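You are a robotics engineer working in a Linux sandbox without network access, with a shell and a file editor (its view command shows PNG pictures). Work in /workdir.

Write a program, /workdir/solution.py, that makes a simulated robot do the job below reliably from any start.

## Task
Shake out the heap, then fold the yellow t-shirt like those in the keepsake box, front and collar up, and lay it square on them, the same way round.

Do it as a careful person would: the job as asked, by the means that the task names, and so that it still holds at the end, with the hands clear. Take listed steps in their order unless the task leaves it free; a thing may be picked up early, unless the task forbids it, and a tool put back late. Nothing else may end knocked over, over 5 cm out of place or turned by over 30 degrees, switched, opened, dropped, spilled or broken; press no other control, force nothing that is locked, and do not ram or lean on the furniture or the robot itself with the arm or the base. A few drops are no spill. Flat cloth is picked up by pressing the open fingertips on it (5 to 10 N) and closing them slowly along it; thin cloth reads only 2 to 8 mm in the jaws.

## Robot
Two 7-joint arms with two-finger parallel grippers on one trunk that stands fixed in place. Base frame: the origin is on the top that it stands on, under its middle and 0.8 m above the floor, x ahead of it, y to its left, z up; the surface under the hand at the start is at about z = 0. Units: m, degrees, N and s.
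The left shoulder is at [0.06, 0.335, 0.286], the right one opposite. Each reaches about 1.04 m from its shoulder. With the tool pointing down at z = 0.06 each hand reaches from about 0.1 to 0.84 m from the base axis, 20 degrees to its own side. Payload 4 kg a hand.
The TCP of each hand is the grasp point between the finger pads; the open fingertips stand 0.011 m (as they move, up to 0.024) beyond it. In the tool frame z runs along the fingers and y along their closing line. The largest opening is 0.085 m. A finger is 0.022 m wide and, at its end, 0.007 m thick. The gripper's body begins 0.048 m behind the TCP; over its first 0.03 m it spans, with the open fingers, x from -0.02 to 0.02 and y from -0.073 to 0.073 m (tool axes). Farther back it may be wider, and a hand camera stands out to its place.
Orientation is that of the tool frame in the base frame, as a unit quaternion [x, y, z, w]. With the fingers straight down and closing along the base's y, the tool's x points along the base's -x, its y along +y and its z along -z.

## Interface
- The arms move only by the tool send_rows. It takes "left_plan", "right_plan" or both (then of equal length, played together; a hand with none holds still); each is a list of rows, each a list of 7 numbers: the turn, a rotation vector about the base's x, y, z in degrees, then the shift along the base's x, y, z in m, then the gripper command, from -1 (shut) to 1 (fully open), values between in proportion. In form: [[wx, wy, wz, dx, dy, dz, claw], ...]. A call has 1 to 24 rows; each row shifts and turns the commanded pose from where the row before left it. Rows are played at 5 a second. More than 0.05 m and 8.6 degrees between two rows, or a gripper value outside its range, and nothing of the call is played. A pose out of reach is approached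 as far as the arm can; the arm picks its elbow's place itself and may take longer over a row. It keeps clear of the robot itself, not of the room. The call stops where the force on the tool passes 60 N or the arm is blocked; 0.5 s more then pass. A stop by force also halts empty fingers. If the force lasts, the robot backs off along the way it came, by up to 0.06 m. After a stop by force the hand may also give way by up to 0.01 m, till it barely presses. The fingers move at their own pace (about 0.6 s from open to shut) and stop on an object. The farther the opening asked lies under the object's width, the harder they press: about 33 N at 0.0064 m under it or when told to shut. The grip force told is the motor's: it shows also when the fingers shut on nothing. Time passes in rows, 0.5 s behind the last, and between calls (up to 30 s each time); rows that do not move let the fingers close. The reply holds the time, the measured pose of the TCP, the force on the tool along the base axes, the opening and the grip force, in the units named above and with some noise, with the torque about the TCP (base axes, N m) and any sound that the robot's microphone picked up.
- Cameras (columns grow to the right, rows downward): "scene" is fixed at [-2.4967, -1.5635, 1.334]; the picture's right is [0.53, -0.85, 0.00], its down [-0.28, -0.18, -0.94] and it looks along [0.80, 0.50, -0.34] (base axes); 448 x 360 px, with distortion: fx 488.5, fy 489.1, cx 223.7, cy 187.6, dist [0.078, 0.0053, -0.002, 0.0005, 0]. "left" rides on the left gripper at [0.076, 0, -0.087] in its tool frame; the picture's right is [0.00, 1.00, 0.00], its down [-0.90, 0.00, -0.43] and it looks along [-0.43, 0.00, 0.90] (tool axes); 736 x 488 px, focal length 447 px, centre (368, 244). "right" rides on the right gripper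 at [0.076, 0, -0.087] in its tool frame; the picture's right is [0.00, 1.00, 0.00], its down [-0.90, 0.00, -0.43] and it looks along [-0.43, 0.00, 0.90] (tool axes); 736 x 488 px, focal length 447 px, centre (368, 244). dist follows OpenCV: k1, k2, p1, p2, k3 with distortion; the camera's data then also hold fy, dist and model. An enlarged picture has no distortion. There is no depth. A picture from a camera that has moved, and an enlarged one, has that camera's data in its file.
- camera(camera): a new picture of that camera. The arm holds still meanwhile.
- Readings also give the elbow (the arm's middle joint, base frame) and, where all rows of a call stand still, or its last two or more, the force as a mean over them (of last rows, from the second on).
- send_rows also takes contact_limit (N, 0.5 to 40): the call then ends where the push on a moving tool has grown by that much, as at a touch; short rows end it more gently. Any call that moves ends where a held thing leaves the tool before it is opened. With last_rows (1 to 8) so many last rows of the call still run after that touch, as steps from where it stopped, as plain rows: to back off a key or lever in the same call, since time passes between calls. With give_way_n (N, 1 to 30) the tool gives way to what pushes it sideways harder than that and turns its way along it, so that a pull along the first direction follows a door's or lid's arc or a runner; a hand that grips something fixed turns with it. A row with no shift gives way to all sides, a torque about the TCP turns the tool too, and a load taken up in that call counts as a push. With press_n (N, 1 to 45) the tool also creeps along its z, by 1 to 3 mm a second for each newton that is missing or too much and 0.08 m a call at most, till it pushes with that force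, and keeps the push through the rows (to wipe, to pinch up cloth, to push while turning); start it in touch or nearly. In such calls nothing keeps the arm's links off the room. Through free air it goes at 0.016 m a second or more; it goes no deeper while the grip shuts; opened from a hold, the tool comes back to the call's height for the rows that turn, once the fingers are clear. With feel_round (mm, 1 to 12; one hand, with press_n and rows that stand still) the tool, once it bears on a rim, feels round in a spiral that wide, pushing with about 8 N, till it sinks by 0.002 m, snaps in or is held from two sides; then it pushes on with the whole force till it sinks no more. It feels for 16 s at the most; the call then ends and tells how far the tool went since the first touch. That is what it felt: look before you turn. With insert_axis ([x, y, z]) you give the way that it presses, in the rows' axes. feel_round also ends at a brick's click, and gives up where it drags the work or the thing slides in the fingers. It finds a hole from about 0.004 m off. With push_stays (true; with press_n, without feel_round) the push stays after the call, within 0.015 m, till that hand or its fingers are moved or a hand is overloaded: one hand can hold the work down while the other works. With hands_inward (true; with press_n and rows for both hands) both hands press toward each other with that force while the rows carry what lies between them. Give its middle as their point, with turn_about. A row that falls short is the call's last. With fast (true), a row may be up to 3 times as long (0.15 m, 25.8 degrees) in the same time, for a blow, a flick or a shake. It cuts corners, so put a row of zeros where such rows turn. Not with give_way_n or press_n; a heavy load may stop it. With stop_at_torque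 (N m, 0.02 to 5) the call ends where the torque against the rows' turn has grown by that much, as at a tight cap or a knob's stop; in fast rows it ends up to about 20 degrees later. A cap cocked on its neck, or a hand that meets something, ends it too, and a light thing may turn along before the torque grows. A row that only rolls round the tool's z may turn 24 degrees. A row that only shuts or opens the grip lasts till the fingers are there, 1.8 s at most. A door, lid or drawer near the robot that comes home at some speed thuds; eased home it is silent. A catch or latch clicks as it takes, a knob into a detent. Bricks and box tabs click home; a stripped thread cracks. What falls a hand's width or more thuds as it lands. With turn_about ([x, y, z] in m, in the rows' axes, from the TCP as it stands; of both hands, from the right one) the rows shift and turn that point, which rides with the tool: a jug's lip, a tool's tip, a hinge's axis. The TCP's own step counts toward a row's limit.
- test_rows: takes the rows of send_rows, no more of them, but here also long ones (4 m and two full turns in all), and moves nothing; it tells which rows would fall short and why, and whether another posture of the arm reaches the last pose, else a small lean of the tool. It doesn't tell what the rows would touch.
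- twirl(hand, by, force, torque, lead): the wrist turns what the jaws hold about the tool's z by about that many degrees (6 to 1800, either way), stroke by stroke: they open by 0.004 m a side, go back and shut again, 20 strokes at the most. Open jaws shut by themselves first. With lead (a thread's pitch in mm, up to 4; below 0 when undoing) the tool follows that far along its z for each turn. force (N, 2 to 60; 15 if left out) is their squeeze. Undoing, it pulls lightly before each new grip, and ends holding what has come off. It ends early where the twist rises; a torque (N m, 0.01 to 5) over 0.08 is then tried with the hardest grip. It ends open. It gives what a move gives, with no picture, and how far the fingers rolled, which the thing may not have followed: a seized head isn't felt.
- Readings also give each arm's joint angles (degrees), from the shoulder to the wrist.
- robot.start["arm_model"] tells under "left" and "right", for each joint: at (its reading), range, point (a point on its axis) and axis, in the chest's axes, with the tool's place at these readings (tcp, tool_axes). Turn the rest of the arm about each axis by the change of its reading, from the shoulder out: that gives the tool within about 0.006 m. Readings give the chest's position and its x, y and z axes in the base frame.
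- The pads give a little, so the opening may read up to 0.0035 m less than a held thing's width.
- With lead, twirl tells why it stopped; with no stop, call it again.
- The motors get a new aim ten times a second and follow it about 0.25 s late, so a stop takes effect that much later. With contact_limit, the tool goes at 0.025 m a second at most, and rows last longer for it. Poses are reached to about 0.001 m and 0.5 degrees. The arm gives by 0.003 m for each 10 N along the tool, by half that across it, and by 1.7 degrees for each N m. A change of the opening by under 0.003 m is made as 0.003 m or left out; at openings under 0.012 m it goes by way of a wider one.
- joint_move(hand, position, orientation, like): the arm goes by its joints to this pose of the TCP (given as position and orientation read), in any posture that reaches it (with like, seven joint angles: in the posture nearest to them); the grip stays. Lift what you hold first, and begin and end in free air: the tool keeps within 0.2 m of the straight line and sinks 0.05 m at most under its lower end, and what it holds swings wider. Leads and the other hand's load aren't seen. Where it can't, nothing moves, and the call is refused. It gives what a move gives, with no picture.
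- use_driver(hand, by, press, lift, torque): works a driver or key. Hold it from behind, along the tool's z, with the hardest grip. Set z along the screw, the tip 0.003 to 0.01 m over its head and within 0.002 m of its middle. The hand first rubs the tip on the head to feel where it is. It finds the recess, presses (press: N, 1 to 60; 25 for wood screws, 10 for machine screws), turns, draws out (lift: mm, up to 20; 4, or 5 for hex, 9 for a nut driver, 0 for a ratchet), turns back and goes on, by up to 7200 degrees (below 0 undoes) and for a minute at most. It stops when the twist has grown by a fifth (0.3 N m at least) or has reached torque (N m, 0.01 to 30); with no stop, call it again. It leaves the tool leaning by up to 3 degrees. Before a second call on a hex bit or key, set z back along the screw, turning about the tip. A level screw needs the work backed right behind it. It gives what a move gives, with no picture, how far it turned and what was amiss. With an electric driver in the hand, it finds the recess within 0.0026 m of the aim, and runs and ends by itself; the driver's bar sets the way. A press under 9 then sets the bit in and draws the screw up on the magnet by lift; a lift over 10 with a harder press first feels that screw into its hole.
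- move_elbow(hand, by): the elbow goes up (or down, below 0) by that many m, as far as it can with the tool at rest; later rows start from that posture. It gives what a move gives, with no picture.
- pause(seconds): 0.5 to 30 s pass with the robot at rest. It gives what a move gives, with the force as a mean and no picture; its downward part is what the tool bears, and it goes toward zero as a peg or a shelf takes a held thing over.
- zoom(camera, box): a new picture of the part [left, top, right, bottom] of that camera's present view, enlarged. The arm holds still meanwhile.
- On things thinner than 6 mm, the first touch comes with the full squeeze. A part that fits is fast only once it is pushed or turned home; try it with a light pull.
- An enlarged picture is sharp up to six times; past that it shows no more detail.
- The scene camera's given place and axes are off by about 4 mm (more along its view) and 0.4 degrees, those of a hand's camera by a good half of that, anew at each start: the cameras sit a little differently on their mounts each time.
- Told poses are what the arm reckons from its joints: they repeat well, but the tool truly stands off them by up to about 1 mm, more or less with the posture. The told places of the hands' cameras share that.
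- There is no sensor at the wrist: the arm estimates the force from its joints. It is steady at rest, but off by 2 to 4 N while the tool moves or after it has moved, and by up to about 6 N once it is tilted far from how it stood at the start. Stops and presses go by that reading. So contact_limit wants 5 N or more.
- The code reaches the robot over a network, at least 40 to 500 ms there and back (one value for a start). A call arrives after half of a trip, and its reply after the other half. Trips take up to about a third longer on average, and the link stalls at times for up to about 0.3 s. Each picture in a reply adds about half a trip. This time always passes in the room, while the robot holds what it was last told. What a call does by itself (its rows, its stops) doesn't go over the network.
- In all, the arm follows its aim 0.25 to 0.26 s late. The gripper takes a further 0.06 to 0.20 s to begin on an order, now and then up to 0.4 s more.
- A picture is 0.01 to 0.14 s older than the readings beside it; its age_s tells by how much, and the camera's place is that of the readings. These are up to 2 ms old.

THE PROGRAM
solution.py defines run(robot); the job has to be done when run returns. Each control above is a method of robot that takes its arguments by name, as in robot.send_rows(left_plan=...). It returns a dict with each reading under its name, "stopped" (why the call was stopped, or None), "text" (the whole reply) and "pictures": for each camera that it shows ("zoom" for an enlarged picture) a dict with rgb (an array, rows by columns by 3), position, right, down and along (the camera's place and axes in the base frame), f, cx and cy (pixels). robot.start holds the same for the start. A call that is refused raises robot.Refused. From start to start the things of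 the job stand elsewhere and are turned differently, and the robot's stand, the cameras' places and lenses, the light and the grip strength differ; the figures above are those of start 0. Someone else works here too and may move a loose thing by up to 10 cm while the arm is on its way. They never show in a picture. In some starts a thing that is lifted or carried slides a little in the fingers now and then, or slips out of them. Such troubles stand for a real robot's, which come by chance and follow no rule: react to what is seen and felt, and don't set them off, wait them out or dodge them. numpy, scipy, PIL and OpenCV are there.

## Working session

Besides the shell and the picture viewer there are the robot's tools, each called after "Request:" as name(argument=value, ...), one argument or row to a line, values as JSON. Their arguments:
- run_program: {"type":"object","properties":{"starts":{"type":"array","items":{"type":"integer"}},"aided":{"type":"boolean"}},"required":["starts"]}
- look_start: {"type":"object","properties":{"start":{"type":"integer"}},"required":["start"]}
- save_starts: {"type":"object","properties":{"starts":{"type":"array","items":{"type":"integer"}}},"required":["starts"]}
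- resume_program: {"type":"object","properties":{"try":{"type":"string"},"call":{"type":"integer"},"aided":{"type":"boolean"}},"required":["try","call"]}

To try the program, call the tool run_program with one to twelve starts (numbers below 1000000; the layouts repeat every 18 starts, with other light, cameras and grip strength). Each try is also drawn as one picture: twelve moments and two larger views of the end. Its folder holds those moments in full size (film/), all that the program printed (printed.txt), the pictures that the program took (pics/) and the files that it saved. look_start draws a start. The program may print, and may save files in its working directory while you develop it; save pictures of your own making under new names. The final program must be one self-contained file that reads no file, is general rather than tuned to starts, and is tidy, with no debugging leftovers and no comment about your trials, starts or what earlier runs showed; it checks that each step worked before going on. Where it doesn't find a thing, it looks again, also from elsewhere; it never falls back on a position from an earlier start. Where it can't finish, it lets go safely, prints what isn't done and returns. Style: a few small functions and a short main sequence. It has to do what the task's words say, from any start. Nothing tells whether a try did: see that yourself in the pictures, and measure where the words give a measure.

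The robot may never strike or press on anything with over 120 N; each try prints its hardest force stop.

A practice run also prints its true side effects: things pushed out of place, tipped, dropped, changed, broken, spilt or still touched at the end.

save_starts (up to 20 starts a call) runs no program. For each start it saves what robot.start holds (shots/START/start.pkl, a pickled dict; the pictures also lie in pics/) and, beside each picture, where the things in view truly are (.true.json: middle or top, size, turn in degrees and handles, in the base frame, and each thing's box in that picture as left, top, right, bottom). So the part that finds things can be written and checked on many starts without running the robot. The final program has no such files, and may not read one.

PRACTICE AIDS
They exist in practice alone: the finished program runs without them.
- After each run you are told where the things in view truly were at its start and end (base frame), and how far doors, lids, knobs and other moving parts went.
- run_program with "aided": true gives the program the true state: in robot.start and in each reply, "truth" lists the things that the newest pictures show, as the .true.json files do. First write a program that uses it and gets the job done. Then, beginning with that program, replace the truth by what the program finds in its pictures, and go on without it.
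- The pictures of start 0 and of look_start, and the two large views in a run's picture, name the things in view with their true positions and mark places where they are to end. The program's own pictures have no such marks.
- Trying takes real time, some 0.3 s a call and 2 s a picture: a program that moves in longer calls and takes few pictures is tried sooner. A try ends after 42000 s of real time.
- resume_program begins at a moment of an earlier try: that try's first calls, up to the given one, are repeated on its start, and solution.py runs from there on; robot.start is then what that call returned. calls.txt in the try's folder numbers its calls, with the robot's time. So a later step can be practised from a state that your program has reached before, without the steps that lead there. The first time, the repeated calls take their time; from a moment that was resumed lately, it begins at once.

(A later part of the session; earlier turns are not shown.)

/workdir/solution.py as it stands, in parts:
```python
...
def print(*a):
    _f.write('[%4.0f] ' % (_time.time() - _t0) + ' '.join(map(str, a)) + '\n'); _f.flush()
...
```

```bash
cd /workdir && wc -l solution.py && cat p1_motion.py
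```

```text
799 solution.py
"""Shake out the yellow t-shirt, fold it like those in the keepsake box and lay it on them.

All places are in the work frame: the base frame, turned half round if need be, so that the box is on
the left (+y) and the free table lies ahead (+x). A pose is [x, y, z, heading, lean x, lean y] of the
shut fingertips: the jaws close square to the heading, and the lean tilts the fingers from straight down.
"""
import cv2
import numpy as np
from scipy.spatial.transform import Rotation

NEAR, FAR = BOTH = (1, -1)      # the arm beside the box and the other one; also the sign of their side
TIP = .0235                     # from the TCP to the shut fingertips
OPEN = .085
HELD = .001                     # the least jaw gap with cloth in it
PATIENCE = 900                  # no step is begun later than this many seconds


class Failed(Exception):
    """A step did not work."""


def unit(degrees):
    return np.array([np.cos(np.radians(degrees)), np.sin(np.radians(degrees))])


def bearing(v):
    return np.degrees(np.arctan2(v[1], v[0]))


def wrap(angle, period=360):
    return (angle + period / 2) % period - period / 2


def norm(v):
    return np.linalg.norm(v, axis=-1)


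def pose(x, y, z, heading=0., lean=(0., 0.)):
    return np.array([x, y, z, heading, *lean], float)


def attitude(p):
    return Rotation.from_rotvec([p[5], -p[4], 0], degrees=True) * Rotation.from_euler('xz', [180, p[3]], degrees=True)


def moved(p, up=0., back=0.):
    """The pose raised, and drawn back along the fingers."""
    return np.r_[p[:3] + [0, 0, up] - attitude(p).apply([0, 0, back]), p[3:]]


def eye_pose(eye, heading, pitch=0.):
    """The pose that has the hand's camera at eye, looking down and by pitch toward the heading."""
    p = pose(0, 0, 0, heading, unit(heading) * (25.5 + pitch))
    p[:3] = np.array(eye) - attitude(p).apply([.076, 0, -.087 - TIP])
    return p


# ---------------------------------------------------------------- the arms

class Arms:
    """Both arms and their cameras, in the work frame."""

    def __init__(self, robot):
        self.robot, self.state = robot, dict(robot.start)
        self.face(1)
        self.gap = {k: OPEN for k in BOTH}
        self.table_hue = {}

    def face(self, ahead):
        self.ahead = ahead
        self.flip = np.array([ahead, ahead, 1.])
        self.name = {k: 'left' if k * ahead > 0 else 'right' for k in BOTH}
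        self.shoulder = {k: np.array([.06 * ahead, .33 * k, .286]) for k in BOTH}

    def read(self, k, what):
        return self.state[f'{self.name[k]}_{what}']

    def holds(self, k):
        return self.gap[k] == 0 and self.read(k, 'finger_gap') > HELD

    def pose(self, k):
        """The present pose, with the heading counted the way the wrist is wound."""
        turn = Rotation.from_matrix(np.diag(self.flip)) * Rotation.from_quat(self.read(k, 'orientation'))
        z = turn.apply([0, 0, 1])
        lean = unit(bearing(z)) * np.degrees(np.arctan2(norm(z[:2]), -z[2]))
        x = (Rotation.from_rotvec([-lean[1], lean[0], 0], degrees=True) * turn).apply([1, 0, 0])
        tip = self.flip * self.read(k, 'position') + TIP * z
        wound = bearing(tip - .33 * z - self.shoulder[k]) - self.read(k, 'joint angles')[6] * k * self.ahead
        return pose(*tip, wound + wrap(bearing(x) - wound), lean)

    def roomy(self, k, p, level_jaws=True):
        """The pose, leaned just enough to keep the wrist away from its own shoulder."""
        p, out = p.copy(), unit(bearing(p[:3] - self.shoulder[k]))
        if level_jaws:
            out = unit(p[3]) * np.sign(unit(p[3]) @ out)
        for _ in range(50):
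            if norm(moved(p, back=.33)[:3] - self.shoulder[k]) < .27:
                p[4:] -= out
        return p

    def rows(self, plans, **options):
        """Play rows of [turn, shift, jaw gap]; return why they were stopped, if they were."""
        for i in range(0, len(next(iter(plans.values()))), 24):
            args = {self.name[k] + '_plan': [[*(self.flip * r[:3]).tolist(), *(self.flip * r[3:6]).tolist(), float(2 * r[6] / OPEN - 1)]
                                             for r in plan[i:i + 24]] for k, plan in plans.items()}
            self.state.update(self.robot.send_rows(**args, **options))
            if self.state['stopped']:
                return self.state['stopped']

    def path(self, *ways, step=.045, sure=True, **options):
        """Move through the given {arm: pose}; if sure, fail unless the last is reached with all that was held."""
        now = {k: self.pose(k) for k in ways[0]}
        plans, held = {k: [] for k in now}, [k for k in BOTH if self.holds(k)]
        for goal in ways:
            change = [(norm((moved(goal[k], back=TIP) - moved(now[k], back=TIP))[:3]), goal[k] - now[k]) for k in now]
            n = int(np.ceil(max(max(far / step, (abs(d[3]) + norm(d[4:])) / 7.5, 1) for far, d in change)))
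            for k in now:
                line = [moved(p, back=TIP) for p in np.linspace(now[k], goal[k], n + 1)]
                plans[k] += [np.r_[(attitude(q) * attitude(p).inv()).as_rotvec(degrees=True), (q - p)[:3], self.gap[k]]
                             for p, q in zip(line, line[1:])]
            now = goal
        stopped = self.rows(plans, **options)
        if sure and not all(self.holds(k) for k in held):
            raise Failed('the shirt slipped out of a hand')
        if sure and max(norm((self.pose(k) - now[k])[:3]) for k in now) > .015:
            raise Failed(f'a move fell short ({stopped or "out of reach"})')

    def shake(self, hands, height, times=2):
        beat = np.zeros((4, 7))
        beat[0, 5], beat[2, 5] = height, -height
        self.rows({k: np.tile(beat, (times, 1)) for k in hands}, fast=True)
        if not all(self.holds(k) for k in hands):
            raise Failed('the shirt was shaken out of a hand')

    def jaws(self, hands, gap, n=5, on_top=False):
        """Bring the jaws to gap over n rows; on_top keeps the fingertips at their level meanwhile."""
        plans = {}
        for k in hands:
            gaps = np.r_[np.linspace(self.gap[k], gap, n + 1), gap]
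            rise = np.diff([tip_drop(self.pose(k), g) * on_top for g in gaps])
            rock = [1.2 * (-1) ** i * (i < n // 2 * 2) for i in range(n + 1)]       # rows that move keep their pace
            plans[k] = [np.array([0, 0, w, 0, 0, dz, g]) for w, dz, g in zip(rock, rise, gaps[1:])]
            self.gap[k] = gap
        self.rows(plans)

    def look(self, k):
        picture = dict(self.robot.camera(camera=self.name[k])['pictures'][self.name[k]])
        for key in ('position', 'right', 'down', 'along'):
            picture[key] = self.flip * picture[key]
        picture['table'] = self.table_hue.setdefault(self.name[k], table_hue(picture))
        return picture

    def posture(self, k, angles):
        """Go to these joint angles."""
        model = self.robot.start['arm_model'][self.name[k]]
        turn, shift = Rotation.identity(), np.array(self.robot.start['chest position'])
        for point, axis, by in zip(model['point'], model['axis'], np.subtract(angles, model['at'])):
            joint = Rotation.from_rotvec(np.array(axis) / norm(axis) * by, degrees=True)
            shift, turn = shift + turn.apply(point - joint.apply(point)), turn * joint
        tool = turn * Rotation.from_matrix(np.transpose(model['tool_axes']))
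        self.state.update(self.robot.joint_move(hand=self.name[k], position=(turn.apply(model['tcp']) + shift).tolist(),
                                                orientation=tool.as_quat().tolist(), like=[float(a) for a in angles]))


def tip_drop(p, gap):
    """How far the lowest edge of the fingers lies below the pose's point at this jaw gap."""
    z = .024 - .013 * (gap / OPEN) ** 2.2 - TIP
    return -attitude(p).apply([[x, y, z] for x in (-.011, .011) for y in (-gap / 2 - .004, gap / 2 + .004)])[:, 2].min()


def hover(arms, spots, gap):
    """Bring the hands over these poses, the jaws at gap."""
    arms.gap.update({k: gap for k in spots})
    arms.path({k: np.r_[p[:2] + .3 * (arms.pose(k) - p)[:2], p[2] + .14, p[3:]] for k, p in spots.items()},
              {k: moved(p, .04) for k, p in spots.items()})


def pinch(arms, spots, least=None):
    """Press the open fingertips on the cloth at these poses and shut them along it, until each has enough of it."""
    gap = max(arms.gap[k] for k in spots)
    for sink in (.001, .0022, .003):
        arms.path(*[{k: moved(p, tip_drop(p, gap) + up) for k, p in spots.items()} for up in (.008, -sink)])
        arms.jaws(spots, 0, 6, on_top=True)
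        spots = {k: p for k, p in spots.items() if arms.read(k, 'finger_gap') < (least[k] if least else HELD)}
        if not spots:
            return
        arms.path({k: moved(arms.pose(k), .003) for k in spots}, sure=False)
        arms.jaws(spots, gap, 2, on_top=True)
    raise Failed('the fingers did not get hold of the cloth')


def release(arms, hands, gap=.028):
    """Open a little and draw the fingers off the cloth."""
    here = {k: arms.pose(k) for k in hands}
    arms.gap.update({k: gap for k in hands})
    steps = ((0, .001), (0, .002), (0, .003), (.002, .014), (.005, .035), (.04, .08))
    arms.path(*[{k: moved(p, up, back) for k, p in here.items()} for up, back in steps], step=.03, sure=False)
```

```bash
cd /workdir && cat p2_vision.py
```

```text
# ---------------------------------------------------------------- seeing

class Frame:
    """A garment's place: u runs from the origin toward the collar, v to the left of that."""

    def __init__(self, origin, turn, width=0., length=0., top=0.):
        self.origin, self.turn = np.array(origin, float), turn
        self.width, self.length, self.top = width, length, top

    def at(self, u, v):
        return self.origin + unit(self.turn) * u + unit(self.turn + 90) * v

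    def local(self, points):
        return (points - self.origin) @ unit(self.turn), (points - self.origin) @ unit(self.turn + 90)


def colours(picture):
    """Hue, saturation and brightness."""
    smooth = cv2.GaussianBlur(picture['rgb'].astype(np.float32) / 255, (0, 0), 1.2)
    return cv2.split(cv2.cvtColor(smooth, cv2.COLOR_RGB2HSV))


def table_hue(picture):
    hue, saturation, value = colours(picture)
    wood = (hue > 15) & (hue < 50) & (saturation > .15) & (value > .2)
    return np.median(hue[wood & (value >= np.median(value[wood]))]) if wood.any() else 32.


def yellow(picture):
    hue, saturation, value = colours(picture)
    return (abs(hue - picture['table'] - 16) < 10.5) & (saturation > .33) & (value > .24)


def patches(mask, least=400):
    """The connected parts of a mask with their holes filled, the largest first."""
    mask = cv2.morphologyEx(mask.astype(np.uint8), cv2.MORPH_OPEN, np.ones((3, 3), np.uint8))
    outlines = sorted(cv2.findContours(mask, cv2.RETR_EXTERNAL, cv2.CHAIN_APPROX_SIMPLE)[0], key=cv2.contourArea, reverse=True)
    return [cv2.drawContours(np.zeros_like(mask), [c], 0, 1, -1) > 0 for c in outlines if cv2.contourArea(c) > least]


def rays(picture, mask):
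    row, column = np.nonzero(mask)
    return (picture['along'] + np.outer((column - picture['cx']) / picture['f'], picture['right'])
            + np.outer((row - picture['cy']) / picture['f'], picture['down']))


def on_level(picture, mask, z):
    """Where the mask's pixels lie if they are at height z."""
    d = rays(picture, mask)
    return picture['position'][:2] + d[:, :2] * (z - picture['position'][2]) / d[:, 2:]


def pixel_area(picture, z):
    return ((picture['position'][2] - z) / picture['f']) ** 2


def crossing(eyes, directions):
    """The point nearest to all these lines of sight."""
    across = [np.eye(3) - np.outer(d, d) / (d @ d) for d in directions]
    return np.linalg.solve(sum(across), sum(a @ eye for a, eye in zip(across, eyes)))


class Cloth:
    """The yellow shirt as seen from above: the points that it covers, and those of the print on its front."""

    def __init__(self, picture, z):
        hue, saturation, value = colours(picture)
        found = patches(yellow(picture))
        whole = found[0] if found else np.zeros(hue.shape, bool)
        coloured = ((abs(hue - picture['table'] - 10) > 22) | (saturation < .2)) & (value > .25)
        self.points, self.mark = on_level(picture, whole, z), on_level(picture, whole & coloured, z)
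        self.cell = pixel_area(picture, z)
        self.area = self.cell * len(self.points)
        self.front_up = self.cell * len(self.mark) > 6e-4


def extent(along, across, at, half=.004):
    """The least and greatest of 'along' among the points where 'across' is near 'at'."""
    cut = along[abs(across - at) < half]
    if not len(cut):
        raise Failed('the shirt does not have the expected shape')
    return np.array([cut.min(), cut.max()])


def slope(x, y):
    """The angle of a line through the points, heedless of a few strays."""
    i, j = np.triu_indices(len(x), 3)
    return np.degrees(np.arctan(np.median((y[j] - y[i]) / (x[j] - x[i]))))


def near_edge(cloth, turn):
    """The frame on the middle of the cloth's straight edge that faces away from about this direction."""
    frame = Frame(cloth.points.mean(0), turn)
    places = np.arange(-.07, .071, .01)
    for _ in range(2):
        u, v = frame.local(cloth.points)
        frame.turn -= slope(places, np.array([extent(u, v, x)[0] for x in places]))
    u, v = frame.local(cloth.points)
    edge = np.median([extent(u, v, x)[0] for x in places])
    sides = extent(v, u, edge + .018)
    return Frame(frame.at(edge, sides.mean()), frame.turn, np.ptp(sides), u.max() - edge)


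def find_hem(cloth, pile, depth=.1):
    """The shirt's frame on the middle of its hem, if the hem end lies open toward the robot."""
    def band(turn):
        u, v = Frame((0, 0), turn).local(cloth.points)
        v = v[u < np.percentile(u, .5) + depth]
        return cloth.cell * len(v) / (np.ptp(v) * depth), np.ptp(v), turn
    fill, width, turn = max(band(t) for t in range(-40, 41, 2))
    if fill < .85 or not 1.45 < width / pile.width < 1.95:
        return None
    frame = near_edge(cloth, turn)
    u, v = frame.local(cloth.points)
    sides = np.median([extent(v, u, x) for x in np.arange(.03, depth, .01)], axis=0)
    return Frame(frame.at(0, sides.mean()), frame.turn, np.ptp(sides), frame.length)


def lies_flat(cloth, shirt):
    """Whether the body lies at its full length and width, with the collar in line with the hem."""
    if shirt.length < 1.22 * shirt.width:
        return False
    u, v = shirt.local(cloth.points)
    waist, collar = extent(v, u, .42 * shirt.length), extent(v, u, shirt.length - .022)
    return np.ptp(waist) > .93 * shirt.width and abs(collar.mean() - waist.mean()) < .03


def inside(cloth, wish, radius=.03):
    """A point well within the cloth, near the wished one."""
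    nearest = cloth.points[norm(cloth.points - wish).argmin()]
    return cloth.points[norm(cloth.points - nearest) < radius].mean(0)


def sleeve_ends(cloth):
    """The ends of both sleeves of a shirt that was laid by a sleeve and the opposite hem corner."""
    points = cloth.points
    ends = [points[np.argmax(points @ [.6, k])] for k in BOTH]
    reach = np.array([norm(points - end) for end in ends])
    aside = (points - ends[0]) @ unit(bearing(ends[1] - ends[0]) - 90)
    if aside.max() < .1:
        raise Failed('the shirt did not open')
    free = np.argmax(reach.max(0) * (aside > .09))
    return dict(zip(BOTH, sorted([points[free], ends[reach[:, free].argmax()]], key=lambda p: -p[1])))


def lowest_point(pictures, hook):
    """The lowest end of the shirt that hangs from hook, from two views side by side."""
    eyes = [p['position'] for p in pictures]
    forward = np.r_[unit(bearing(eyes[1] - eyes[0]) + 90), 0]
    forward *= np.sign((hook - eyes[0]) @ forward)
    sights = []
    for picture, eye in zip(pictures, eyes):
        found = patches(yellow(picture))
        if not found:
            raise Failed('the hanging shirt is not in view')
        d = rays(picture, found[0])
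        d *= ((hook - eye) @ forward) / (d @ forward)[:, None]
        sights.append(d[d[:, 2] < d[:, 2].min() + .015].mean(0))
    return crossing(eyes, sights)


def pile_colour(picture):
    hue, saturation, value = colours(picture)
    return saturation * ((hue > 150) & (hue < 280) & (value > .25))


def find_pile(picture, z=.035):
    """The frame on the middle of the folded shirt in the box: a coloured oblong with the neck's notch at one end."""
    colour = pile_colour(picture)
    for least in (.32, .26, .2, .15, .1):
        for core in patches(colour > least, 8000):
            patch = max(patches(colour > .6 * np.median(colour[core])), key=lambda p: (p & core).sum())
            points = on_level(picture, patch, z)
            middle, size, angle = cv2.minAreaRect(points.astype(np.float32))
            cut_off = patch[[0, -1]].any() or patch[:, [0, -1]].any()
            if cut_off or not .14 < min(size) <= max(size) < .25 or len(points) * pixel_area(picture, z) < .85 * np.prod(size):
                continue
            ends = [Frame(middle, wrap(angle + t)) for t in (0, 90, 180, 270)]
            notch = [np.dot([extent(*end.local(points), v)[1] for v in (-.04, 0, .04)], [.5, -1, .5]) for end in ends]
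            if max(notch) > .003:
                collar = ends[np.argmax(notch)]
                length, width = np.ptp(collar.local(points), axis=1)
                return Frame(middle, collar.turn, width, length, z)


def free_limit(picture):
    """How far ahead the table is free."""
    hue, saturation, _ = colours(picture)
    bare = ((abs(hue - picture['table']) < 8) & (saturation > .2)) | yellow(picture)
    x, y = on_level(picture, ~bare, .008).T
    counts, edges = np.histogram(x[(y > .05) & (y < .3)], np.arange(.3, .6, .005))
    taken = counts * pixel_area(picture, 0) > .4 * .25 * .005
    return edges[np.argmax(taken)] if taken.any() else edges[-1]


def fault(picture, pile):
    """What is wrong with the folded shirt on the pile, if anything."""
    cloth = Cloth(picture, pile.top + .012)
    if not cloth.front_up:
        return 'its front does not show'
    size = np.array([pile.length, pile.width]) + .008
    low, high = np.percentile(pile.local(cloth.points), [.1, 99.9], axis=1)
    beyond = np.r_[high - size / 2, -low - size / 2]
    uncovered = sum(p.sum() for p in patches(pile_colour(picture) > .22, 8000)) * pixel_area(picture, pile.top)
    if beyond.max() > .015 or beyond.min() < -.021 or uncovered > .2 * np.prod(size):
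        return 'it is not square on the pile'
    if abs(high - low - size).max() > .022 or cloth.area < .82 * np.prod(high - low):
        return 'it is not the shape of the others'
    across = pile.local(cloth.mark)[1]
    if abs(across.min() + across.max() - low[1] - high[1]) / 2 > .018:
        return 'its collar is not in the middle'
```

```bash
cd /workdir && cat p3_steps.py; cat dev.py d0.py mk2.sh lg.sh
```

```text
# ---------------------------------------------------------------- getting about and finding things

def beside(arms, k):
    """A high place from where the hand can pass round the outside of its own shoulder."""
    return pose(arms.shoulder[k][0] + .24, .48 * k, .36, 0)


def by_the_box(arms, place):
    return place[1] > .36 and place[0] < arms.shoulder[NEAR][0] + .23


def leave_box(arms):
    if by_the_box(arms, arms.pose(NEAR)):
        arms.path({NEAR: beside(arms, NEAR)})


def ready(arms):
    leave_box(arms)
    arms.path({k: arms.roomy(k, pose(.34, .24 * k, .24, 0), False) for k in BOTH})


def turn_round(arms):
    """Swing both arms up over their shoulders to the table behind the robot."""
    arms.face(-1)
    for k in BOTH:
        for angles in ([0, 0, 0, 40, 0, 40, 0], [0, 0, -90, 30, 0, 40, 0], [0, 0, -160, 40, 0, 60, 0], [0, -15, -160, 90, 0, 75, 0]):
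            arms.posture(k, angles)
    ready(arms)


def find_box(arms):
    """Look on both sides of the robot for the folded shirts, and turn so that they lie on the left."""
    arms.path({k: pose(.38, .33 * k, .33, 0) for k in BOTH}, {k: beside(arms, k) for k in BOTH})
    for x, y in ((0, .55), (.1, .62), (-.08, .65), (.16, .52)):
        arms.path({k: eye_pose([x, y * k, .5], 0) for k in BOTH}, sure=False)
        left, right = (find_pile(arms.look(k)) for k in BOTH)
        if left or right:
            break
    arms.path({k: beside(arms, k) for k in BOTH})
    ready(arms)
    if not (left or right):
        raise Failed('the folded shirts in the box were not found')
    pile = left or Frame(-right.origin, wrap(right.turn + 180), right.width, right.length)
    if abs(pile.turn) > 35:
        raise Failed('the collars in the box point a way that the hands cannot lay')
    if not left:
        turn_round(arms)
    return pile


def over_pile(pile, dx=0., dy=0.):
    return eye_pose([*(pile.origin + [dx - .04, dy + .03]), .45], 0)


def measure_pile(arms, pile):
    """The pile's present place and height, from two views."""
    arms.path({NEAR: beside(arms, NEAR)})
    eyes, seen = [], []
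    for offset in ((0, .08), (0, -.04), (.09, 0), (.09, .12), (-.06, .14), (-.06, .02)):
        arms.path({NEAR: over_pile(pile, *offset)}, sure=False)
        picture = arms.look(NEAR)
        found = find_pile(picture)
        if found:
            eyes.append(picture['position'])
            seen.append(found)
        if len(seen) == 2:
            break
    arms.path({NEAR: beside(arms, NEAR)})
    if len(seen) < 2:
        raise Failed('the folded shirts in the box are no longer in view')
    rim = crossing(eyes, [np.r_[s.origin, s.top] - eye for s, eye in zip(seen, eyes)])
    return Frame(rim[:2], *np.mean([[s.turn, s.width, s.length] for s in seen], axis=0), rim[2] + .012)


def overview(arms, y=.07):
    """Take the hands out of the way and look down on the work area."""
    arms.gap = {k: OPEN for k in BOTH}
    leave_box(arms)
    arms.path({FAR: eye_pose([.26, y, .62], 90), NEAR: pose(arms.shoulder[NEAR][0] + .3, .46, .23, 0)})
    return arms.look(FAR)


def find_shirt(arms, pile):
    """The yellow shirt, wherever it lies: in the work area, on the box, or out on the far side."""
    least = .4 * pile.width * pile.length
    cloth = Cloth(overview(arms), .006)
    if cloth.area < least or cloth.points[:, 1].max() > .4:
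        arms.path({NEAR: beside(arms, NEAR)}, {NEAR: over_pile(pile, .03, -.03)})
        cloth = max(cloth, Cloth(arms.look(NEAR), .05), key=lambda c: c.area)
    if cloth.area < least:
        cloth = Cloth(overview(arms, -.12), .006)
    if cloth.area < least:
        raise Failed('the yellow shirt was not found')
    return cloth


def carry(arms, hands, way, step=.03, **options):
    """Take both hands through the places of the way; hands(*place) gives their poses."""
    arms.path(*[hands(*place) for place in way], step=step, **options)


def put_down(arms):
    """Bring both hands back to the work area, and set down there whatever is still held."""
    keeper = next((k for k in BOTH if arms.holds(k)), None)
    release(arms, [k for k in BOTH if k != keeper], .05)
    for k in (FAR, NEAR):
        here = arms.pose(k)
        z, y = (.39, .15 * k) if k == keeper else (.3, .3 * k)
        way = [moved(here, max(0, z - here[2]))]
        if by_the_box(arms, here):
            way.append(np.r_[arms.shoulder[NEAR][0] + .25, .45, .39, here[3:]])
        way.append(arms.roomy(k, pose(.28 if k == keeper else .34, y, z, 0), False))
        arms.path(*[{k: p} for p in way], sure=False)
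    if keeper:
        arms.path({keeper: arms.roomy(keeper, pose(.24, .06 * keeper, .06, 0), False)}, sure=False)
        release(arms, [keeper], .05)


# ---------------------------------------------------------------- shaking out

def hook(arms, k, z):
    """Where one hand holds up the shirt for the other."""
    return arms.roomy(k, pose(.305, .03 - .02 * k, z, -75 * k, unit(-75 * k) * 60), False)


def side_view(k, x, y=.197):
    return pose(x, .03 + y * k, .25, -90 * k, (0, -90 * k))


def abreast(arms, span, heading, inward, y):
    """The poses of both hands holding the shirt stretched between them."""
    def hands(x, z, back=0., slack=0.):
        return {k: arms.roomy(k, pose(x, y + k * (span - slack) / 2, z, -heading * k, (-back, -inward * k)), False) for k in BOTH}
    return hands


def lay_away(arms, hands, drop, end, back, slack):
    """Lower the hanging shirt while drawing it away from the robot, and let go."""
    carry(arms, hands, [(end - drop + .02, drop + .012), (end - .55 * drop, .6 * drop - .018),
                        (end - .03, .042, back, slack), (end, .017, back, slack)], .035)
    release(arms, BOTH)


def lift(arms, spot):
    """Pick the shirt up at this spot with the near hand, and shake it."""
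    above = arms.roomy(NEAR, pose(*spot, .06, bearing(spot - arms.shoulder[NEAR][:2])))
    if by_the_box(arms, spot) != by_the_box(arms, arms.pose(NEAR)):
        arms.path({NEAR: beside(arms, NEAR)})
    arms.path({FAR: side_view(FAR, .45, max(.197, .25 - spot[1]))})
    hover(arms, {NEAR: above}, .05)
    arms.path({NEAR: moved(above, tip_drop(above, .05) - .062)}, contact_limit=8, sure=False)
    pinch(arms, {NEAR: moved(arms.pose(NEAR), -tip_drop(above, .05))})
    way = [above + [.04, 0, .1, 0, 0, 0]]
    if by_the_box(arms, spot):
        way = [moved(above, .32), beside(arms, NEAR) + [.03, 0, .1, 0, 35, 15]]
    arms.path(*[{NEAR: p} for p in way + [hook(arms, NEAR, .52)]])
    arms.shake([NEAR], .09)


def take_lowest(arms, k):
    """Take the lowest end of the hanging shirt with the free hand; return how far that is from the other hand."""
    for _ in range(3):
        arms.gap[k] = OPEN
        pictures = []
        for x in (.45, .32):
            arms.path({k: side_view(k, x)})
            pictures.append(arms.look(k))
        end = lowest_point(pictures, arms.pose(-k)[:3])
        if norm((end - arms.pose(-k)[:3])[:2]) > .16 or end[2] > arms.pose(-k)[2] - .12:
            continue
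        holder = moved(arms.pose(-k), .22 - end[2])
        grasp = arms.roomy(k, pose(end[0], end[1] - .02 * k, .228, -90 * k, (0, -90 * k)), False)
        arms.path({k: moved(grasp, back=.12), -k: holder}, {k: grasp, -k: holder})
        arms.jaws([k], 0, 4)
        if arms.holds(k):
            return norm((arms.pose(NEAR) - arms.pose(FAR))[:3])
    raise Failed('the lowest end of the shirt was not caught')


def open_by_corners(arms, limit, from_corner):
    """Pass the shirt from hand to hand by its lowest end till it is held by opposite corners, and lay it out."""
    span = take_lowest(arms, FAR)
    if not from_corner:
        arms.path(abreast(arms, .6 * span - .03, 60, 50, .03)(.3, .405))
        arms.jaws([NEAR], OPEN, 2)
        arms.path({NEAR: side_view(NEAR, .45), FAR: hook(arms, FAR, .63)})
        span = take_lowest(arms, NEAR)
    hands = abreast(arms, span - .035, 60, 50, .055)
    arms.path(hands(.26, .345))
    lay_away(arms, hands, .2, min(limit - .1, .4), 0, 0)


def open_by_sleeves(arms, cloth, limit):
    """Lift the shirt by both sleeves, shake it and lay it with the hem toward the robot."""
    spots = {}
    for k, end in sleeve_ends(cloth).items():
        inward = bearing(inside(cloth, end, .04) - end)
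        spots[k] = arms.roomy(k, pose(*(end + .014 * unit(inward)), 0, wrap(inward + 70 * k, 180) - 70 * k))
    leave_box(arms)
    hover(arms, spots, .04)
    pinch(arms, spots)
    hands = abreast(arms, norm((spots[NEAR] - spots[FAR])[:2]) - .027, 90, 35, .035)
    arms.path({k: moved(p, .1) for k, p in spots.items()}, hands(.28, .4, 0, .1))
    arms.shake(BOTH, .08)
    arms.path(hands(.28, .4))
    arms.shake(BOTH, .07, 1)
    lay_away(arms, hands, .25, min(limit - .1, .4), 20, .07)


def shake_out(arms, pile, limit, spot, from_corner=False):
    lift(arms, spot)
    open_by_corners(arms, limit, from_corner)
    open_by_sleeves(arms, find_shirt(arms, pile), limit)


def lay_by_hem(arms, cloth, shirt, limit):
    """Lift the shirt by both hem corners, shake it and draw it out flat with the collar far."""
    inset = shirt.width / 2 - .036
    u, v = shirt.local(cloth.points)
    spots = {k: arms.roomy(k, pose(*shirt.at(extent(u, v, k * inset)[0] + .017, k * inset), 0, shirt.turn, -10 * unit(shirt.turn)))
             for k in BOTH}
    ready(arms)
    hover(arms, spots, .03)
    pinch(arms, spots)
    end = np.clip(limit - .36, .09, .135)

    def hands(x, z, lean):
        return {k: arms.roomy(k, pose(x, .03 + k * (inset + .006), z, 0, (lean, 0))) for k in BOTH}
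    carry(arms, hands, [(end + .1, .13, -10), (.3, .38, -10)], .045)
    arms.shake(BOTH, .05)
    carry(arms, hands, [(end + .345, .36, 0)], .04)
    carry(arms, hands, [(end + .315, .32, 0), (end + .175, .2, 0), (end + .03, .05, -10), (end, .008, -15)])
    release(arms, BOTH)


# ---------------------------------------------------------------- folding

def fold_in_half(arms, cloth, shirt, pile, limit):
    """Lift the flat shirt at both side seams and lay it down again with its lower half underneath."""
    fold = shirt.length - pile.length + .007
    sides = extent(*shirt.local(cloth.points)[::-1], fold - .03)
    source = Frame(shirt.at(fold, sides.mean()), shirt.turn)
    target = Frame([min(limit - .215, .28), .06 if arms.ahead > 0 else .16], 0)

    def hands(frame, u, z, pull=.003):
        inset = np.ptp(sides) / 2 - .018 + pull
        return {k: arms.roomy(k, pose(*frame.at(u, k * inset), z, frame.turn - 90 * k), False) for k in BOTH}
    ready(arms)
    hover(arms, hands(source, 0, 0, 0), .03)
    pinch(arms, hands(source, 0, 0, 0))
    carry(arms, hands, [(source, .02, .027), (source, .07, .1), (source, .12, .215), (target, .17, .215)], .035)
    carry(arms, hands, [(target, .17, .197), (target, .145, .162), (target, .05, .052), (target, .015, .023), (target, 0, .009)], .035)
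    release(arms, BOTH)


def take_side_fold(arms, cloth, pile):
    """Pinch up the line of the far side fold through all layers; return the frame on its middle."""
    half = near_edge(cloth, 0)
    if not cloth.front_up or abs(half.length - pile.length - .005) > .02 or half.width < 1.5 * pile.width:
        raise Failed('the shirt did not fold in half neatly')
    line = np.ptp(half.local(cloth.mark)[1]) / 4 + half.local(cloth.mark)[1].min() / 2 + .002 - pile.width / 2
    ends = {NEAR: .014, FAR: extent(*half.local(cloth.points), line)[1] - .018}
    spots = {k: pose(*half.at(ends[k], line), 0, half.turn, 8 * k * unit(half.turn)) for k in BOTH}
    ready(arms)
    hover(arms, spots, .04)
    pinch(arms, spots, {NEAR: .004, FAR: .0056})
    middle = (ends[NEAR] + ends[FAR]) / 2
    return Frame(half.at(middle, line), half.turn, length=ends[FAR] - ends[NEAR]), middle - half.length / 2


def lay_on_pile(arms, ridge, offset, pile):
    """Carry the shirt round to the pile and lay it there in an S, which folds both sides under."""
    edge, span = pile.width / 2, ridge.length + .005

    def hands(at, z, turn, toward, lean):
        near = pose(*(at - unit(turn) * span / 2), z, turn, unit(turn) * 8)
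        while norm(moved(near, back=.33)[:3] - arms.shoulder[NEAR]) < .275:
            near[4:] += unit(turn)
        far = pose(*(at + unit(turn) * span / 2 - unit(toward) * .004 * np.sin(np.radians(lean))), z, turn, unit(toward) * lean)
        return {NEAR: near, FAR: far}

    def over(v, z, toward, lean, u=0.):
        return pile.at(offset - .002 + u, v), pile.top + z, pile.turn, toward, lean
    column = arms.shoulder[NEAR][:2]
    carry(arms, hands, [(ridge.at(0, .012), .027, ridge.turn, 180, 8), (ridge.at(0, .03), .33, ridge.turn, 130, 30),
                        (column + [.27, -.05], .385, 0, 100, 60), (column + [.19, .15], .385, 0, 102, 75),
                        over(-.01, .335, 112, 75, .1), over(-.06, .315, 122, 75)], .045)
    carry(arms, hands, [over(-.04, .284, 120, 76), over(edge + .012, edge + .059, 108, 85)])
    carry(arms, hands, [over(edge - .011, edge + .055, 110, 82), over(.04, .11, 114, 76), over(-.025, .044, 122, 62),
                        over(.034 - edge, .025, 128, 55), over(.024 - edge, .015, 130, 52)], sure=False)
    release(arms, BOTH)
    arms.gap = {k: OPEN for k in BOTH}
    arms.path({FAR: pose(column[0] + .26, .15, .25, 0, (0, 30)), NEAR: over_pile(pile)}, sure=False)


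def fold(arms, cloth, shirt, pile, limit):
    """Fold the flat shirt and lay it on the pile; return what is wrong with it there, if anything."""
    fold_in_half(arms, cloth, shirt, pile, limit)
    pile = measure_pile(arms, pile)
    lay_on_pile(arms, *take_side_fold(arms, find_shirt(arms, pile), pile), pile)
    return fault(arms.look(NEAR), pile)


# ---------------------------------------------------------------- the job

def work(arms, pile):
    """Look at the shirt and do what it needs next, till it lies neatly on the pile."""
    limit = free_limit(overview(arms))
    hem_lays, amiss = None, None
    while arms.state['t'] < PATIENCE:
        try:
            cloth = find_shirt(arms, pile)
            shirt = None if hem_lays is None else find_hem(cloth, pile)
            if shirt and hem_lays and lies_flat(cloth, shirt):
                hem_lays = 0
                if not cloth.front_up:
                    shake_out(arms, pile, limit, inside(cloth, shirt.at(.78 * shirt.length, -shirt.width)), True)
                    continue
                amiss = fold(arms, cloth, shirt, pile, limit)
                if not amiss:
                    return
                print('Doing it again, because', amiss)
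            elif shirt and hem_lays < 3:
                hem_lays += 1
                lay_by_hem(arms, cloth, shirt, limit)
            else:
                hem_lays = 0
                shake_out(arms, pile, limit, inside(cloth, cloth.points.mean(0) + [.05, 0]))
        except Failed as why:
            amiss = str(why)
            print('Trying again, because', amiss)
            put_down(arms)
    raise Failed(amiss or 'the shirt would not lie flat')


def run(robot):
    arms = Arms(robot)
    try:
        work(arms, find_box(arms))
        print('The yellow t-shirt lies folded on the pile.')
    except (Failed, robot.Refused) as why:
        print('Not done: the yellow t-shirt is not neatly folded on the pile, because', why)
        put_down(arms)

# ---- development hooks
import time as _time
_f = open('log.txt', 'w'); _t0 = _time.time()
def print(*a):
    _f.write('[%4.0f] ' % (_time.time() - _t0) + ' '.join(map(str, a)) + '\n'); _f.flush()
np.set_printoptions(precision=3, suppress=True, linewidth=200)
def show(s, tag=''):
    print(tag, 't', s.state['t'], *[f"{k:+d}:{s.pose(k)[:3]}{s.pose(k)[3:].round().astype(int)} F{s.flip*s.read(k,'contact_force')} gap{s.read(k,'finger_gap')} q{np.round(s.read(k,'joint angles')).astype(int).tolist()}".replace('  ',' ') for k in BOTH])
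_path = Arms.path
def _p(s, *ways, **kw):
    import sys
    fr = sys._getframe(1); tag = '%s:%d' % (fr.f_code.co_name, fr.f_lineno)
    try:
        _path(s, *ways, **kw); show(s, tag + (' STOP ' + str(s.state['stopped']) if s.state['stopped'] else ''))
    except Failed as e:
        show(s, tag + ' FAILED ' + str(e)); print('   goal', ways[-1], [l for l in s.state['text'].split('\n') if not l.startswith(('left_', 'right_', 't:', 'chest'))])
        if not globals().get('DRY'): raise
Arms.path = _p
_look = Arms.look
def _l(s, k):
    p = _look(s, k)
    if p['position'][2] > .58 or (k == NEAR and p['position'][1] > .45 and p['along'][2] < -.97):
        X, Y = np.meshgrid(np.arange(0, .56, .002), np.arange(0, .56, .002)); z = .005
        if p['position'][2] > .58: X = X - .02; Y = Y - .22
        else: X = X * .6 + p['position'][0] - .13; Y = Y * .6 + p['position'][1] - .2; z = .055
        d = np.dstack([X, Y, X * 0 + z]) - p['position']; w = d @ p['along']
        im = cv2.remap(p['rgb'], (p['cx'] + p['f'] * (d @ p['right']) / w).astype(np.float32), (p['cy'] + p['f'] * (d @ p['down']) / w).astype(np.float32), cv2.INTER_LINEAR)
        if yellow(dict(p, rgb=im)).sum() > 2000: cv2.imwrite('top%04d.png' % s.state['t'], im[::-1, :, ::-1])
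    return p
Arms.look = _l
def _trace(name, fmt):
    f = globals()[name]
    def g(*a, **k):
        r = f(*a, **k); print('>>', name, fmt(r)); return r
    globals()[name] = g
_fr = lambda r: r and np.r_[r.origin, r.turn, r.width, r.length, r.top]
for _n in ('find_hem', 'measure_pile', 'find_box', 'near_edge'): _trace(_n, _fr)
for _n in ('lies_flat', 'fault', 'take_lowest', 'lowest_point', 'free_limit', 'sleeve_ends', 'inside'): _trace(_n, lambda r: r)
_jaws = Arms.jaws
def _j(s, hands, gap, *a, **k):
    _jaws(s, hands, gap, *a, **k); print('>> jaws', gap, [(h, s.read(h, 'finger_gap'), s.read(h, 'contact_force')[2]) for h in hands], s.state['stopped'])
Arms.jaws = _j
PATIENCE = 270
#!/bin/bash
cat p1_motion.py p2_vision.py p3_steps.py > solution.py
if [ -n "$1" ]; then cat dev.py "$@" >> solution.py; fi
python3 -c "import ast;ast.parse(open('solution.py').read())"
#!/bin/bash
sed -e 's/F\[[^]]*\] //g' -e 's/array//g' -e 's/^\[ */[/' -e 's/  */ /g' -e 's/\[ /[/g' -e 's/ \]/]/g' -e 's/, /,/g' -e 's/\([[ -]\)0\./\1./g' "$@"
```

```bash
cd /workdir && tail -5 solution.py && grep -c "" solution.py && python3 -c "
import solution; print(solution.PATIENCE, solution.run)" && rm -f log.txt
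```

```text
_jaws = Arms.jaws
def _j(s, hands, gap, *a, **k):
    _jaws(s, hands, gap, *a, **k); print('>> jaws', gap, [(h, s.read(h, 'finger_gap'), s.read(h, 'contact_force')[2]) for h in hands], s.state['stopped'])
Arms.jaws = _j
PATIENCE = 270
799
270 <function run at 0x7f0008f3d080>
```

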